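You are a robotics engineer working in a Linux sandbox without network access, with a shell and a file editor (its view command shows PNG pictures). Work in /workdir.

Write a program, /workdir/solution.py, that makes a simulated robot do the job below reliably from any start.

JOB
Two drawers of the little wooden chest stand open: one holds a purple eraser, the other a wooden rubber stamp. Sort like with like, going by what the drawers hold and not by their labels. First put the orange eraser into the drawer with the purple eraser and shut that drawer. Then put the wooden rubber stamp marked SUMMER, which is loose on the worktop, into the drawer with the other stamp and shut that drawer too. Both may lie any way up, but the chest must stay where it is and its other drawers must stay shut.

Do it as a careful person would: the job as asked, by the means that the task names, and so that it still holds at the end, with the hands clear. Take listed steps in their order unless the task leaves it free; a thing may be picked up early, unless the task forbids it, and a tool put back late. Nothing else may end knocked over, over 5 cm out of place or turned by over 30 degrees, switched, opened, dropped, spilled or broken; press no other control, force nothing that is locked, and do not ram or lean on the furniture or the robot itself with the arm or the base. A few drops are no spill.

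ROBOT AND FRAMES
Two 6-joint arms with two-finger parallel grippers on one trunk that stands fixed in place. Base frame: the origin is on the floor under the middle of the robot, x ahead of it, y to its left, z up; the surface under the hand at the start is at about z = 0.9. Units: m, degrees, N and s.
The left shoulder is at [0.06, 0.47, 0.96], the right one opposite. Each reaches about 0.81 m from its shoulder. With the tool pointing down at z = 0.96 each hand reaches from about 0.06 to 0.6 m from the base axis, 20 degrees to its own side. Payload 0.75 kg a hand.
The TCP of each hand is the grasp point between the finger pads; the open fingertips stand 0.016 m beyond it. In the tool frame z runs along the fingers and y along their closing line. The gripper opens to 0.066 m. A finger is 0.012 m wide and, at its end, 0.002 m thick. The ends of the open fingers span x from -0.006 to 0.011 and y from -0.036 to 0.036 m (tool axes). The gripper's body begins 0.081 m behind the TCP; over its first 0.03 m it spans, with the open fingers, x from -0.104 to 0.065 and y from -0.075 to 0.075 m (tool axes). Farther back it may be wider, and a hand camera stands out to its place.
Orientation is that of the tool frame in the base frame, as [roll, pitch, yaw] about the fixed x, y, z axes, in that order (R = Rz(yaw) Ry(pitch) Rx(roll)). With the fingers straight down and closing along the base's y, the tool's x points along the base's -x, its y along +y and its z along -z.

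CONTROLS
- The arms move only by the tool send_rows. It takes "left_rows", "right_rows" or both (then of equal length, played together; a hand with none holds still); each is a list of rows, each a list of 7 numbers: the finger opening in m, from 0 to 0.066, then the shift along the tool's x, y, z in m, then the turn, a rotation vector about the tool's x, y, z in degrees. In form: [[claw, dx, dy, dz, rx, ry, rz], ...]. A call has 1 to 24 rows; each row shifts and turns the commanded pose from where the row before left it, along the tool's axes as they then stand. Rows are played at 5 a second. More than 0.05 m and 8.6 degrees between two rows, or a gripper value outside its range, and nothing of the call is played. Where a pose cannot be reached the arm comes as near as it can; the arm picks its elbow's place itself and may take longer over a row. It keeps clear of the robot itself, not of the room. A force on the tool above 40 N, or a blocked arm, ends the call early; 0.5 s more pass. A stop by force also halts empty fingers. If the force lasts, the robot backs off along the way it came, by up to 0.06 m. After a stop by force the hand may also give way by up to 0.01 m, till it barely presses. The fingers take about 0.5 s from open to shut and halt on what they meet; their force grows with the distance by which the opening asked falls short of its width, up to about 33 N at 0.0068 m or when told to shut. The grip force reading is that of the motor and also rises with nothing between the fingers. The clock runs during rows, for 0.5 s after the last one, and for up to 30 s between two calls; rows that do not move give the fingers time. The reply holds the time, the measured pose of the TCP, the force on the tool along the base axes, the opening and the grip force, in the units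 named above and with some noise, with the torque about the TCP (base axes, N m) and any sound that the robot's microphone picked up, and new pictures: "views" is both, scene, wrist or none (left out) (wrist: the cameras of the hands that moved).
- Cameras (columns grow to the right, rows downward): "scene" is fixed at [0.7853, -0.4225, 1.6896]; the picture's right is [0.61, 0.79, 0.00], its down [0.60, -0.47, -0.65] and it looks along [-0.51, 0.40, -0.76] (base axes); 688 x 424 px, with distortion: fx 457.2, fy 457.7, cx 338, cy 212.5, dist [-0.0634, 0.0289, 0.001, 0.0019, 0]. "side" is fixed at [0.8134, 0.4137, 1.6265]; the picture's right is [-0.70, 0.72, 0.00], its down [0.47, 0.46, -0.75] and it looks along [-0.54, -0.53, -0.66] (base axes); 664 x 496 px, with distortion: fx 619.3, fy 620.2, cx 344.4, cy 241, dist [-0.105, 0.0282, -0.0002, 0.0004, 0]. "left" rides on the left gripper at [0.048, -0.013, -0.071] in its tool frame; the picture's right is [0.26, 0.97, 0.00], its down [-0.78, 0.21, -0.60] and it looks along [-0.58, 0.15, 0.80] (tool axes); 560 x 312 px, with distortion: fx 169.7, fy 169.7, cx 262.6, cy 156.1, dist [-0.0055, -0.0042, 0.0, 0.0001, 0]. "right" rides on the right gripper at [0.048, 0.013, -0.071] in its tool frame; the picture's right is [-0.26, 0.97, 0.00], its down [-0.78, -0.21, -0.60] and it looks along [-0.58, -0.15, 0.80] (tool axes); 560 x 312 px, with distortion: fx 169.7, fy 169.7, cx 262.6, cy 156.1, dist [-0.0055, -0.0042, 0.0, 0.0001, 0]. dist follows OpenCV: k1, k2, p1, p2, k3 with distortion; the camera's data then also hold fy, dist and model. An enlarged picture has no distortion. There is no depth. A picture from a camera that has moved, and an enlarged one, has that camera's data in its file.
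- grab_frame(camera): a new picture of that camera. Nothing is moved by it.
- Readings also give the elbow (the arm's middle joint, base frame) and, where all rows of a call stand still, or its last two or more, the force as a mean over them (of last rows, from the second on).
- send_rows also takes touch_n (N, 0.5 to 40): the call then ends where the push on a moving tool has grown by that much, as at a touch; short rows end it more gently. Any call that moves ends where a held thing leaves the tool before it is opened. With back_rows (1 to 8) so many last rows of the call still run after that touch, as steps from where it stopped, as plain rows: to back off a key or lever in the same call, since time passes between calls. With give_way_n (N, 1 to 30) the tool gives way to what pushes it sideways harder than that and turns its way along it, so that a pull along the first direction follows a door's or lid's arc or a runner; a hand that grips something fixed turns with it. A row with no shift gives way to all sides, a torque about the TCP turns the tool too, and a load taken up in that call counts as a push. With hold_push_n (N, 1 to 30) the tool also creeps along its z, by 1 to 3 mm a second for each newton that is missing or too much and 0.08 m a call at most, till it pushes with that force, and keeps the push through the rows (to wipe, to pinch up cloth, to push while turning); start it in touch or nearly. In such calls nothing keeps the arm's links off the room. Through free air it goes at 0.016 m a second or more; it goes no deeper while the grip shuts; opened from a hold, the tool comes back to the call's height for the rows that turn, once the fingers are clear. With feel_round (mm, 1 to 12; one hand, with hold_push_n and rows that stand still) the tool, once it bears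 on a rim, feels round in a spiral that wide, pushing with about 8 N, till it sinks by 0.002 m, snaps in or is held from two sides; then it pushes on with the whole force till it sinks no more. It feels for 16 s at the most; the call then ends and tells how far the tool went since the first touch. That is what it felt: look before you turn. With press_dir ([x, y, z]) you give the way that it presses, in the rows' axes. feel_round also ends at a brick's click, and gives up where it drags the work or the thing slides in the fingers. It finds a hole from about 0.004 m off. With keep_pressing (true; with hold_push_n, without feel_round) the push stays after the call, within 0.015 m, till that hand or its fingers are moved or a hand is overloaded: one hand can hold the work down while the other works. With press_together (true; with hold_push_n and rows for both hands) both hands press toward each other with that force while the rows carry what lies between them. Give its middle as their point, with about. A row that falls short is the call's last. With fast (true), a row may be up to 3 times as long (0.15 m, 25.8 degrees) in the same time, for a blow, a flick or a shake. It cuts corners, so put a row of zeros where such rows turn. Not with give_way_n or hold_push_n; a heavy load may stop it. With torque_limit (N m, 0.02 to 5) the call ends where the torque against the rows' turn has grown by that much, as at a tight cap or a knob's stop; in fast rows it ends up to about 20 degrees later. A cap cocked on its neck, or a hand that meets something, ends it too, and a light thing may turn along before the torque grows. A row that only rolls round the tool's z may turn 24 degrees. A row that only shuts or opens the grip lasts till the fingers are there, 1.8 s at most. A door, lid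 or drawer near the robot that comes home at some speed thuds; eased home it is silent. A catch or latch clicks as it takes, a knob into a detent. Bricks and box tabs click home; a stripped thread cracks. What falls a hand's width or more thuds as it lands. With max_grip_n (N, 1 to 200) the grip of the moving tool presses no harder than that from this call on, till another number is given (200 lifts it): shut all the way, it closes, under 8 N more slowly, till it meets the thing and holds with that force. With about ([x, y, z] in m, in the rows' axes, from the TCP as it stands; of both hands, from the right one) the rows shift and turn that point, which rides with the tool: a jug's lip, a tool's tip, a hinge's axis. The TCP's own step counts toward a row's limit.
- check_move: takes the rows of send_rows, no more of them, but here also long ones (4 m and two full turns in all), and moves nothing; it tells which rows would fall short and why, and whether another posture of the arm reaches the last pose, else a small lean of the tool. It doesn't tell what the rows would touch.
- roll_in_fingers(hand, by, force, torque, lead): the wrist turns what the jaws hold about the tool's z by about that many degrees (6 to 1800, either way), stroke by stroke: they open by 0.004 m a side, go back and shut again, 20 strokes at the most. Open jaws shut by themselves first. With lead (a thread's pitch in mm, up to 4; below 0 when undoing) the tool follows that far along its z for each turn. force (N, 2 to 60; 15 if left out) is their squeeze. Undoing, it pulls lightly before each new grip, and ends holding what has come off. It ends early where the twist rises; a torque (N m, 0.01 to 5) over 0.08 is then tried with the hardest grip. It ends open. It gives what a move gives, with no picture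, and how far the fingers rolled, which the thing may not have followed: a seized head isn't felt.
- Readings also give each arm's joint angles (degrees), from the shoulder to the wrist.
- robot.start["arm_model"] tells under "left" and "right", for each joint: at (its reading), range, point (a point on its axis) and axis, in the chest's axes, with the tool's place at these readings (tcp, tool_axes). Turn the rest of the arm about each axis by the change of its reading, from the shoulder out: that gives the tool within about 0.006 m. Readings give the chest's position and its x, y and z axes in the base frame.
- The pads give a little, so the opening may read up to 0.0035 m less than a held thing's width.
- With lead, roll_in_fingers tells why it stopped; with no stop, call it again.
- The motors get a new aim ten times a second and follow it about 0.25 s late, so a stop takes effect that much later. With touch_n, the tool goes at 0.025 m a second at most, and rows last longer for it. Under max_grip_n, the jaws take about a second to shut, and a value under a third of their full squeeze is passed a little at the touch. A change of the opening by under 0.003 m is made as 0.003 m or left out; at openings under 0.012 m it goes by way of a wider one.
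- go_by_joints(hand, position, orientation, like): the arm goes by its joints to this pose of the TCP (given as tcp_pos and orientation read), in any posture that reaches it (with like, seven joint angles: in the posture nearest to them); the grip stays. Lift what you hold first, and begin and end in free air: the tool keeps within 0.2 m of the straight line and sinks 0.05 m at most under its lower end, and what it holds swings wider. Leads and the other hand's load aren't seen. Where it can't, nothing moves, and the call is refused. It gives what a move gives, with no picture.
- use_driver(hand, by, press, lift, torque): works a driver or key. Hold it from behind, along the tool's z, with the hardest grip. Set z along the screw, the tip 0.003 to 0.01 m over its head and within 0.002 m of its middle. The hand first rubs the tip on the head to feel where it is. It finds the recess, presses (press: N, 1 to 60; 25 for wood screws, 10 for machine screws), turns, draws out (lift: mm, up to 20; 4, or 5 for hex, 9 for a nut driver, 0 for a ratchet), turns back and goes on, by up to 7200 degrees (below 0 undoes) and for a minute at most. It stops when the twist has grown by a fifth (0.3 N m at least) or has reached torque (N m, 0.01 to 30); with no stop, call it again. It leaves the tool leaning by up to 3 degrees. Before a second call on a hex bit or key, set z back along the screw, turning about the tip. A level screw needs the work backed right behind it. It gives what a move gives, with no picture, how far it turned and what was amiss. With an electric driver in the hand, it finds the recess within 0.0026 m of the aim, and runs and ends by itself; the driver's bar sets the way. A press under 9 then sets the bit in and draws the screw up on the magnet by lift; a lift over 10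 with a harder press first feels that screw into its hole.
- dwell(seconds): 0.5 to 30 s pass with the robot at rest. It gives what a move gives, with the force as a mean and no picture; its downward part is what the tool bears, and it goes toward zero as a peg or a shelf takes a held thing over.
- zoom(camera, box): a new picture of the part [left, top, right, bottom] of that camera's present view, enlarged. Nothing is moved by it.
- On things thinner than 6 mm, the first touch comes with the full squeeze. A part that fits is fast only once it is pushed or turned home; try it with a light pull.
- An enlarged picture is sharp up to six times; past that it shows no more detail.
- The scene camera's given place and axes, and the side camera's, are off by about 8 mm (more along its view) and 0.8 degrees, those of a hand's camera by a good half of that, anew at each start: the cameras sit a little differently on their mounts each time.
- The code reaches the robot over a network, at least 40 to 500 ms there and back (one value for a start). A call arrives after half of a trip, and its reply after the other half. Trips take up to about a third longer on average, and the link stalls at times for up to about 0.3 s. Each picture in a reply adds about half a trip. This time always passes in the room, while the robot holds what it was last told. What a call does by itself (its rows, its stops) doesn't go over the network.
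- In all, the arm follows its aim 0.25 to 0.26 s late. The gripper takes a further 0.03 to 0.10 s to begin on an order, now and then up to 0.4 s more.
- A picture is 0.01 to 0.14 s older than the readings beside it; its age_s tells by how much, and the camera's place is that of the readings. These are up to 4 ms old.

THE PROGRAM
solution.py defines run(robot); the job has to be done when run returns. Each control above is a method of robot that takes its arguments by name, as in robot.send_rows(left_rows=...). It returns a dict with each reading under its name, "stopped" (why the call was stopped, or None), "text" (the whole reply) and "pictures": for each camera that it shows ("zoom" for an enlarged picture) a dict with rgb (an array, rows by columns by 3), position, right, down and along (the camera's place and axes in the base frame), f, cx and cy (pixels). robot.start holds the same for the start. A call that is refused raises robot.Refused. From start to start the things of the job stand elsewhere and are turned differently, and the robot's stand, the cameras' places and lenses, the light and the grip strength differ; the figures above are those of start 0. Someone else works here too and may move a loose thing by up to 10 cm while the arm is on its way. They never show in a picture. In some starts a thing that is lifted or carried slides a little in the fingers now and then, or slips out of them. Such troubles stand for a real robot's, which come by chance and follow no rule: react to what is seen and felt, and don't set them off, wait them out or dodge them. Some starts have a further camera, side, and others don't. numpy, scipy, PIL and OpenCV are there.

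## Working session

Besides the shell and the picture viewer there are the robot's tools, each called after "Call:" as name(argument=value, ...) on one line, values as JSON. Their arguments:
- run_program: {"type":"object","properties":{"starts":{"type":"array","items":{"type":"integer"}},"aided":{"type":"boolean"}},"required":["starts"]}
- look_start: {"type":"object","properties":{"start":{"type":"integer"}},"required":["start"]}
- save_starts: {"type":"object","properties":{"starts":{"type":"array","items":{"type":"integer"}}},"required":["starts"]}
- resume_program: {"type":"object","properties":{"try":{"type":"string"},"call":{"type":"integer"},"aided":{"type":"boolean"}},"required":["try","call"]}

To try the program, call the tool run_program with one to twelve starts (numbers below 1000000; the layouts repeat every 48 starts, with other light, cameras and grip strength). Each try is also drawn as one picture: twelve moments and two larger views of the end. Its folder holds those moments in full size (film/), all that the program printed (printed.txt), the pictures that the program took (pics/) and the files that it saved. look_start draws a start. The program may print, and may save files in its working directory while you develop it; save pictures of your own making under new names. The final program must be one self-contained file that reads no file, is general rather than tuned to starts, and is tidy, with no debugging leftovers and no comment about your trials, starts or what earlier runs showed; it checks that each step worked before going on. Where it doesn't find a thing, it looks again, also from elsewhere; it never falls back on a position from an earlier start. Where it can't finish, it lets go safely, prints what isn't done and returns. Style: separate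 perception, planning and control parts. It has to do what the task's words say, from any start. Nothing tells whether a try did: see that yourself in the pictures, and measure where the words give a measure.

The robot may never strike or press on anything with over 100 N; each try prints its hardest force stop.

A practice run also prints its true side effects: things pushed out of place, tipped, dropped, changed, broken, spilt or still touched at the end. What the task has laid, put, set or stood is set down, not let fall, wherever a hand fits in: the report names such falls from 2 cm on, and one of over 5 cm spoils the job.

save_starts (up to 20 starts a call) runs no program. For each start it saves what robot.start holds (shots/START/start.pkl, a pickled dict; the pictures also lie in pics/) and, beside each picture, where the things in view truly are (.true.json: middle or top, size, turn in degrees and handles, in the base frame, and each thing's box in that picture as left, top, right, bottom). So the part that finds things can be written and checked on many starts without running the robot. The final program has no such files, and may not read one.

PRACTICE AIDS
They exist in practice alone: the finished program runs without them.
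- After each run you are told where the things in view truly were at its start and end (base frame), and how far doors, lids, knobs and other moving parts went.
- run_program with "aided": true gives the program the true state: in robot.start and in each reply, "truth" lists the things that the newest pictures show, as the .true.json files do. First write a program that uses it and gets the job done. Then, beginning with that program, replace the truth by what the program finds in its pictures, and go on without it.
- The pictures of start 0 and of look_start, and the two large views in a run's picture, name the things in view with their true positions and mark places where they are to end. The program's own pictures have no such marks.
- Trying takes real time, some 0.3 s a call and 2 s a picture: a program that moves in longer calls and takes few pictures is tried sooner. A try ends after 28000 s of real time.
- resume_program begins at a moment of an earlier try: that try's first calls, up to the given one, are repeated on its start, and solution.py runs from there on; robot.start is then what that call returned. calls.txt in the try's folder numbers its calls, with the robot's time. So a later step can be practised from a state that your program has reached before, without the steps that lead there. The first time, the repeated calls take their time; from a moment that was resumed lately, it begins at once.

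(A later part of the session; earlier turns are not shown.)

View /tmp/m.png

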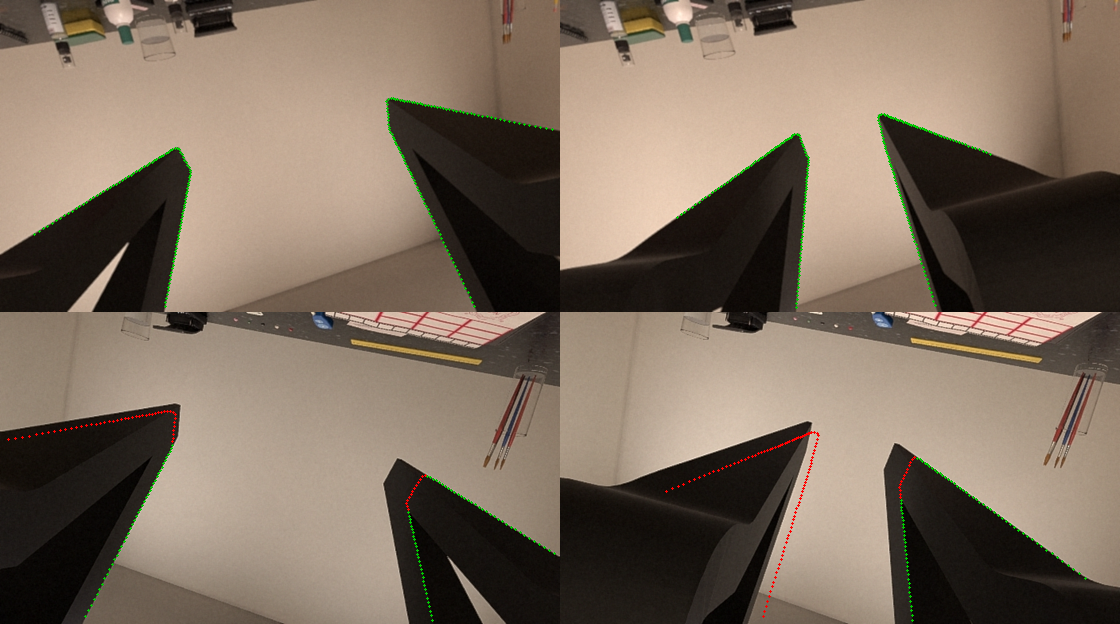

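```bash
cd /workdir; ls; cat parts/10_geometry.py parts/20_models.py
```

```text
dev
parts
pics
runs
shots
solution.py
start0
"""Sorts the eraser and the stamp into the chest's open drawers and shuts them.

Parts: geometry, models, perception, planning, control, the job.
Lengths are in m and poses are 4x4 matrices. Angles are in radians, except for those given to turn().
"""
import cv2
import numpy as np
from scipy.spatial.transform import Rotation

MM = 1e-3
DEG = np.pi / 180
HANDS = ("left", "right")
TABLE_Z = 0.9
UP = np.array([0.0, 0.0, 1.0])


class Failure(Exception):
    """A step could not be done."""


# =============================================================================
# Geometry
# =============================================================================

def unit(v):
    v = np.asarray(v, float)
    return v / np.maximum(np.linalg.norm(v, axis=-1, keepdims=True), 1e-12)


def exp_rotation(vector):
    return Rotation.from_rotvec(vector).as_matrix()


def log_rotation(matrix):
    return Rotation.from_matrix(matrix).as_rotvec()


def pose(position=(0, 0, 0), rotation=np.eye(3)):
    """The pose, or stack of poses, with this position and rotation."""
    position, rotation = np.asarray(position, float), np.asarray(rotation, float)
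    result = np.zeros(np.broadcast_shapes(position.shape[:-1], rotation.shape[:-2]) + (4, 4))
    result[..., :3, :3], result[..., :3, 3], result[..., 3, 3] = rotation, position, 1
    return result


def turn(axis, degrees):
    """The pose, or stack of poses, that turns about the axis "x", "y" or "z"."""
    angle = np.asarray(degrees, float)[..., None] * DEG
    return pose(rotation=exp_rotation(angle * np.eye(3)["xyz".index(axis)]))


def shift(x=0.0, y=0.0, z=0.0):
    return pose(np.stack(np.broadcast_arrays(x, y, z), -1))


def inverse(frame):
    return np.linalg.inv(frame)


def carry(frame, points):
    """Points given in a frame (or in each of a stack of frames), in the frame's parent."""
    return np.asarray(points) @ np.swapaxes(frame[..., :3, :3], -1, -2) + frame[..., None, :3, 3]


def heading(frame):
    """The direction of the frame's x axis seen from above, in degrees."""
    return np.arctan2(frame[..., 1, 0], frame[..., 0, 0]) / DEG


def gap(a, b):
    """The distance and the angle between two poses."""
    return np.linalg.norm(a[:3, 3] - b[:3, 3]), np.linalg.norm(log_rotation(a[:3, :3].T @ b[:3, :3]))


def blend(a, b, share):
    """The pose that lies this share of the way from a to b."""
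    rotation = a[:3, :3] @ exp_rotation(share * log_rotation(a[:3, :3].T @ b[:3, :3]))
    return pose(a[:3, 3] + share * (b[:3, 3] - a[:3, 3]), rotation)


def box_corners(box):
    return np.stack(np.meshgrid(*np.transpose(box), indexing="ij"), -1).reshape(-1, 3)


def box_frame_points(box, step):
    """Points along the twelve edges of a box [low corner, high corner]."""
    low, high = np.asarray(box, float)
    axes = [np.linspace(a, b, int((b - a) / step) + 2) for a, b in zip(low, high)]
    grid = np.stack(np.meshgrid(*axes), -1).reshape(-1, 3)
    return grid[((grid == low) | (grid == high)).sum(1) >= 2]


def ray_depth(origin, rays, boxes):
    """How many of its lengths each ray goes before it enters one of the boxes."""
    if not len(boxes):
        return np.full(len(rays), np.inf)
    rays = np.where(np.abs(rays) < 1e-12, 1e-12, rays)
    crossings = (np.asarray(boxes)[None] - origin) / rays[:, None, None]
    enter, leave = crossings.min(2).max(-1), crossings.max(2).min(-1)
    return np.where((enter < leave) & (leave > 0), enter, np.inf).min(1)


def box_distance(points, boxes):
    """The distance of each point from the nearest box, below zero inside one."""
    points = np.asarray(points, np.float32)
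    nearest = np.full(points.shape[:-1], np.inf, np.float32)
    for low, high in np.asarray(boxes, np.float32):
        x, y, z = (np.abs(points[..., k] - (low[k] + high[k]) / 2) - (high[k] - low[k]) / 2 for k in range(3))
        outside = np.sqrt(np.maximum(x, 0) ** 2 + np.maximum(y, 0) ** 2 + np.maximum(z, 0) ** 2)
        nearest = np.minimum(nearest, outside + np.minimum(np.maximum(np.maximum(x, y), z), 0))
    return nearest


# =============================================================================
# Models: the shapes of the chest, the things and the hand
# =============================================================================

class Shape:
    """Solid boxes and the straight edges that show on them.

    An edge is (start, end, lit) or (start, end, lit, radius). lit points from the edge into the
    brighter face, and is zero where that isn't known. A rounded edge is given by its axis, with lit
    pointing into the body; it shows only in the outline.
    """

    def __init__(self, boxes, edges, step):
        self.boxes = np.array(boxes, float).reshape(-1, 2, 3)
        rows = []
        for start, end, lit, *radius in edges:
            span = np.subtract(end, start)
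            count = max(2, int(np.linalg.norm(span) / step))
            rows += [[*(start + span * (k + 0.5) / count), *unit(span), *unit(lit), sum(radius)] for k in range(count)]
        self.points, self.tangents, self.lit, self.radii = np.split(np.array(rows), [3, 6, 9], axis=1)

    def seen_from(self, eye):
        """The edge points that show from this place, with their tangents and lit sides."""
        outward = unit(np.cross(self.tangents, self.points - eye))
        outward *= -np.sign((outward * self.lit).sum(1, keepdims=True))
        points = self.points + self.radii * outward
        lit = np.where(self.radii > 0, -outward, self.lit)
        cores = self.boxes + np.array([[1], [-1]]) * 0.2 * MM
        keep = (ray_depth(eye, points - eye, cores) > 1) & ((lit * self.lit).sum(1) >= 0.7 * (self.radii[:, 0] > 0))
        return points[keep], self.tangents[keep], lit[keep]


def rounded_edges(box, radius):
    """The twelve edges of a box with rounded edges."""
    core = np.asarray(box) + np.array([[1], [-1]]) * radius
    corners = box_corners(core)
    return [(a, b, np.sign(core.mean(0) - a) * (a == b), radius)
            for i, a in enumerate(corners) for b in corners[:i] if (a == b).sum() == 2]


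def box_edges(box):
    """The twelve edges of a box whose top is its brightest face."""
    (x0, y0, z0), (x1, y1, z1) = box
    ring = [(x0, y0), (x1, y0), (x1, y1), (x0, y1)]
    edges = []
    for a, b in zip(ring, ring[1:] + ring[:1]):
        inward = unit([a[1] - b[1], b[0] - a[0], 0])
        edges += [((*a, z1), (*b, z1), inward), ((*a, z0), (*b, z0), UP), ((*a, z0), (*a, z1), (0, 0, 0))]
    return edges


class Chest:
    """The chest. Its frame lies mid-front at its foot, with x into it and z up."""

    BODY = np.array([[0, -120, 0], [110, 120, 104]]) * MM
    COLUMNS = np.array([-78.67, 0.0, 78.67]) * MM      # the drawers' middles along y
    HALF, WALL, TRAVEL, LENGTH = 36 * MM, 3 * MM, 75 * MM, 102 * MM
    BOTTOM, FLOOR, RIM, CEILING = 55 * MM, 58 * MM, 98 * MM, 100 * MM
    ROW_PITCH, KNOB_Z, KNOB_RADIUS, KNOB_LENGTH = 50 * MM, 70 * MM, 7 * MM, 16 * MM

    def __init__(self, frame, out):
        self.frame = frame
        self.out = list(out)                           # how far each top drawer stands out

    def drawer_boxes(self, column):
        y, front = self.COLUMNS[column], -self.out[column]
        back, inner = front + self.LENGTH, self.HALF - self.WALL
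        return [((front, y - self.HALF, self.BOTTOM), (front + self.WALL, y + self.HALF, self.RIM)),
                ((front, y - self.HALF, self.BOTTOM), (back, y - inner, self.RIM)),
                ((front, y + inner, self.BOTTOM), (back, y + self.HALF, self.RIM)),
                ((front, y - self.HALF, self.BOTTOM), (back, y + self.HALF, self.FLOOR))]

    def knob_box(self, column, top_row=True):
        y, r = self.COLUMNS[column], self.KNOB_RADIUS
        front, z = (-self.out[column], self.KNOB_Z) if top_row else (0, self.KNOB_Z - self.ROW_PITCH)
        return (front - self.KNOB_LENGTH, y - r, z - r), (front, y + r, z + r)

    def drawer_edges(self, column):
        y, front = self.COLUMNS[column], -self.out[column]
        if self.out[column] < 4 * MM:
            return self.front_edges(y, front, 0)
        w, i, behind, rim, low = self.HALF, self.HALF - self.WALL, front + self.WALL, self.RIM, self.BOTTOM
        edges = [((front, y - w, rim), (front, y + w, rim), (1, 0, 0)),
                 ((behind, y - i, rim), (behind, y + i, rim), (-1, 0, 0)),
                 ((front, y - w, low), (front, y + w, low), UP)]
        for s in (-1, 1):
            edges += [((front, y + s * w, rim), (0, y + s * w, rim), (0, -s, 0)),
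                      ((behind, y + s * i, rim), (0, y + s * i, rim), (0, s, 0)),
                      ((front, y + s * w, low), (0, y + s * w, low), UP),
                      ((front, y + s * w, low), (front, y + s * w, rim), (0, 0, 0))]
        return edges

    def front_edges(self, y, x, drop):
        w, low, top = self.HALF, self.BOTTOM - drop, self.RIM - drop
        return [((x, y - w, top), (x, y + w, top), -UP), ((x, y - w, low), (x, y + w, low), UP),
                ((x, y - w, low), (x, y - w, top), (0, 1, 0)), ((x, y + w, low), (x, y + w, top), (0, -1, 0))]

    def solids(self):
        boxes = [self.BODY]
        for column in range(3):
            boxes += [self.knob_box(column), self.knob_box(column, top_row=False)]
            if self.out[column] > 1 * MM:
                boxes += self.drawer_boxes(column)
        return boxes

    def shape(self):
        edges = box_edges(self.BODY)
        for column, y in enumerate(self.COLUMNS):
            edges += self.drawer_edges(column) + self.front_edges(y, 0, self.ROW_PITCH)
        return Shape(self.solids(), edges, 5 * MM)


class Gripper:
    """The hand's shape in the tool frame."""

    OPEN, TIP_Z, TIP_X = 0.066, 16 * MM, 3.3 * MM
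    BODY = np.array([[[-35, -76, -112], [28, 76, -81]], [[-104, -25, -145], [-60, 25, -95]],
                     [[-121, -25, -145], [-104, 25, -112]], [[33, -26, -92], [65, 26, -65]],
                     [[-30, -30, -215], [30, 30, -112]]]) * MM

    @staticmethod
    def finger_section(opening, side, back):
        """The four corners of a finger's cross-section, this far back from its tip."""
        x = (-2 * MM - 0.39 * min(back, 0.07), 8.6 * MM + 0.22 * back if back < 0.056 else 0.031)
        y = (opening / 2 + 0.09 * back, opening / 2 + 2 * MM + min(0.49 * back, 0.028))
        return np.array([(a, side * b, Gripper.TIP_Z - back) for a in x for b in y])

    @staticmethod
    def finger_hulls(opening):
        return [np.concatenate([Gripper.finger_section(opening, side, back * MM) for back in part])
                for side in (-1, 1) for part in ((0, 55), (55, 62, 85))]
```

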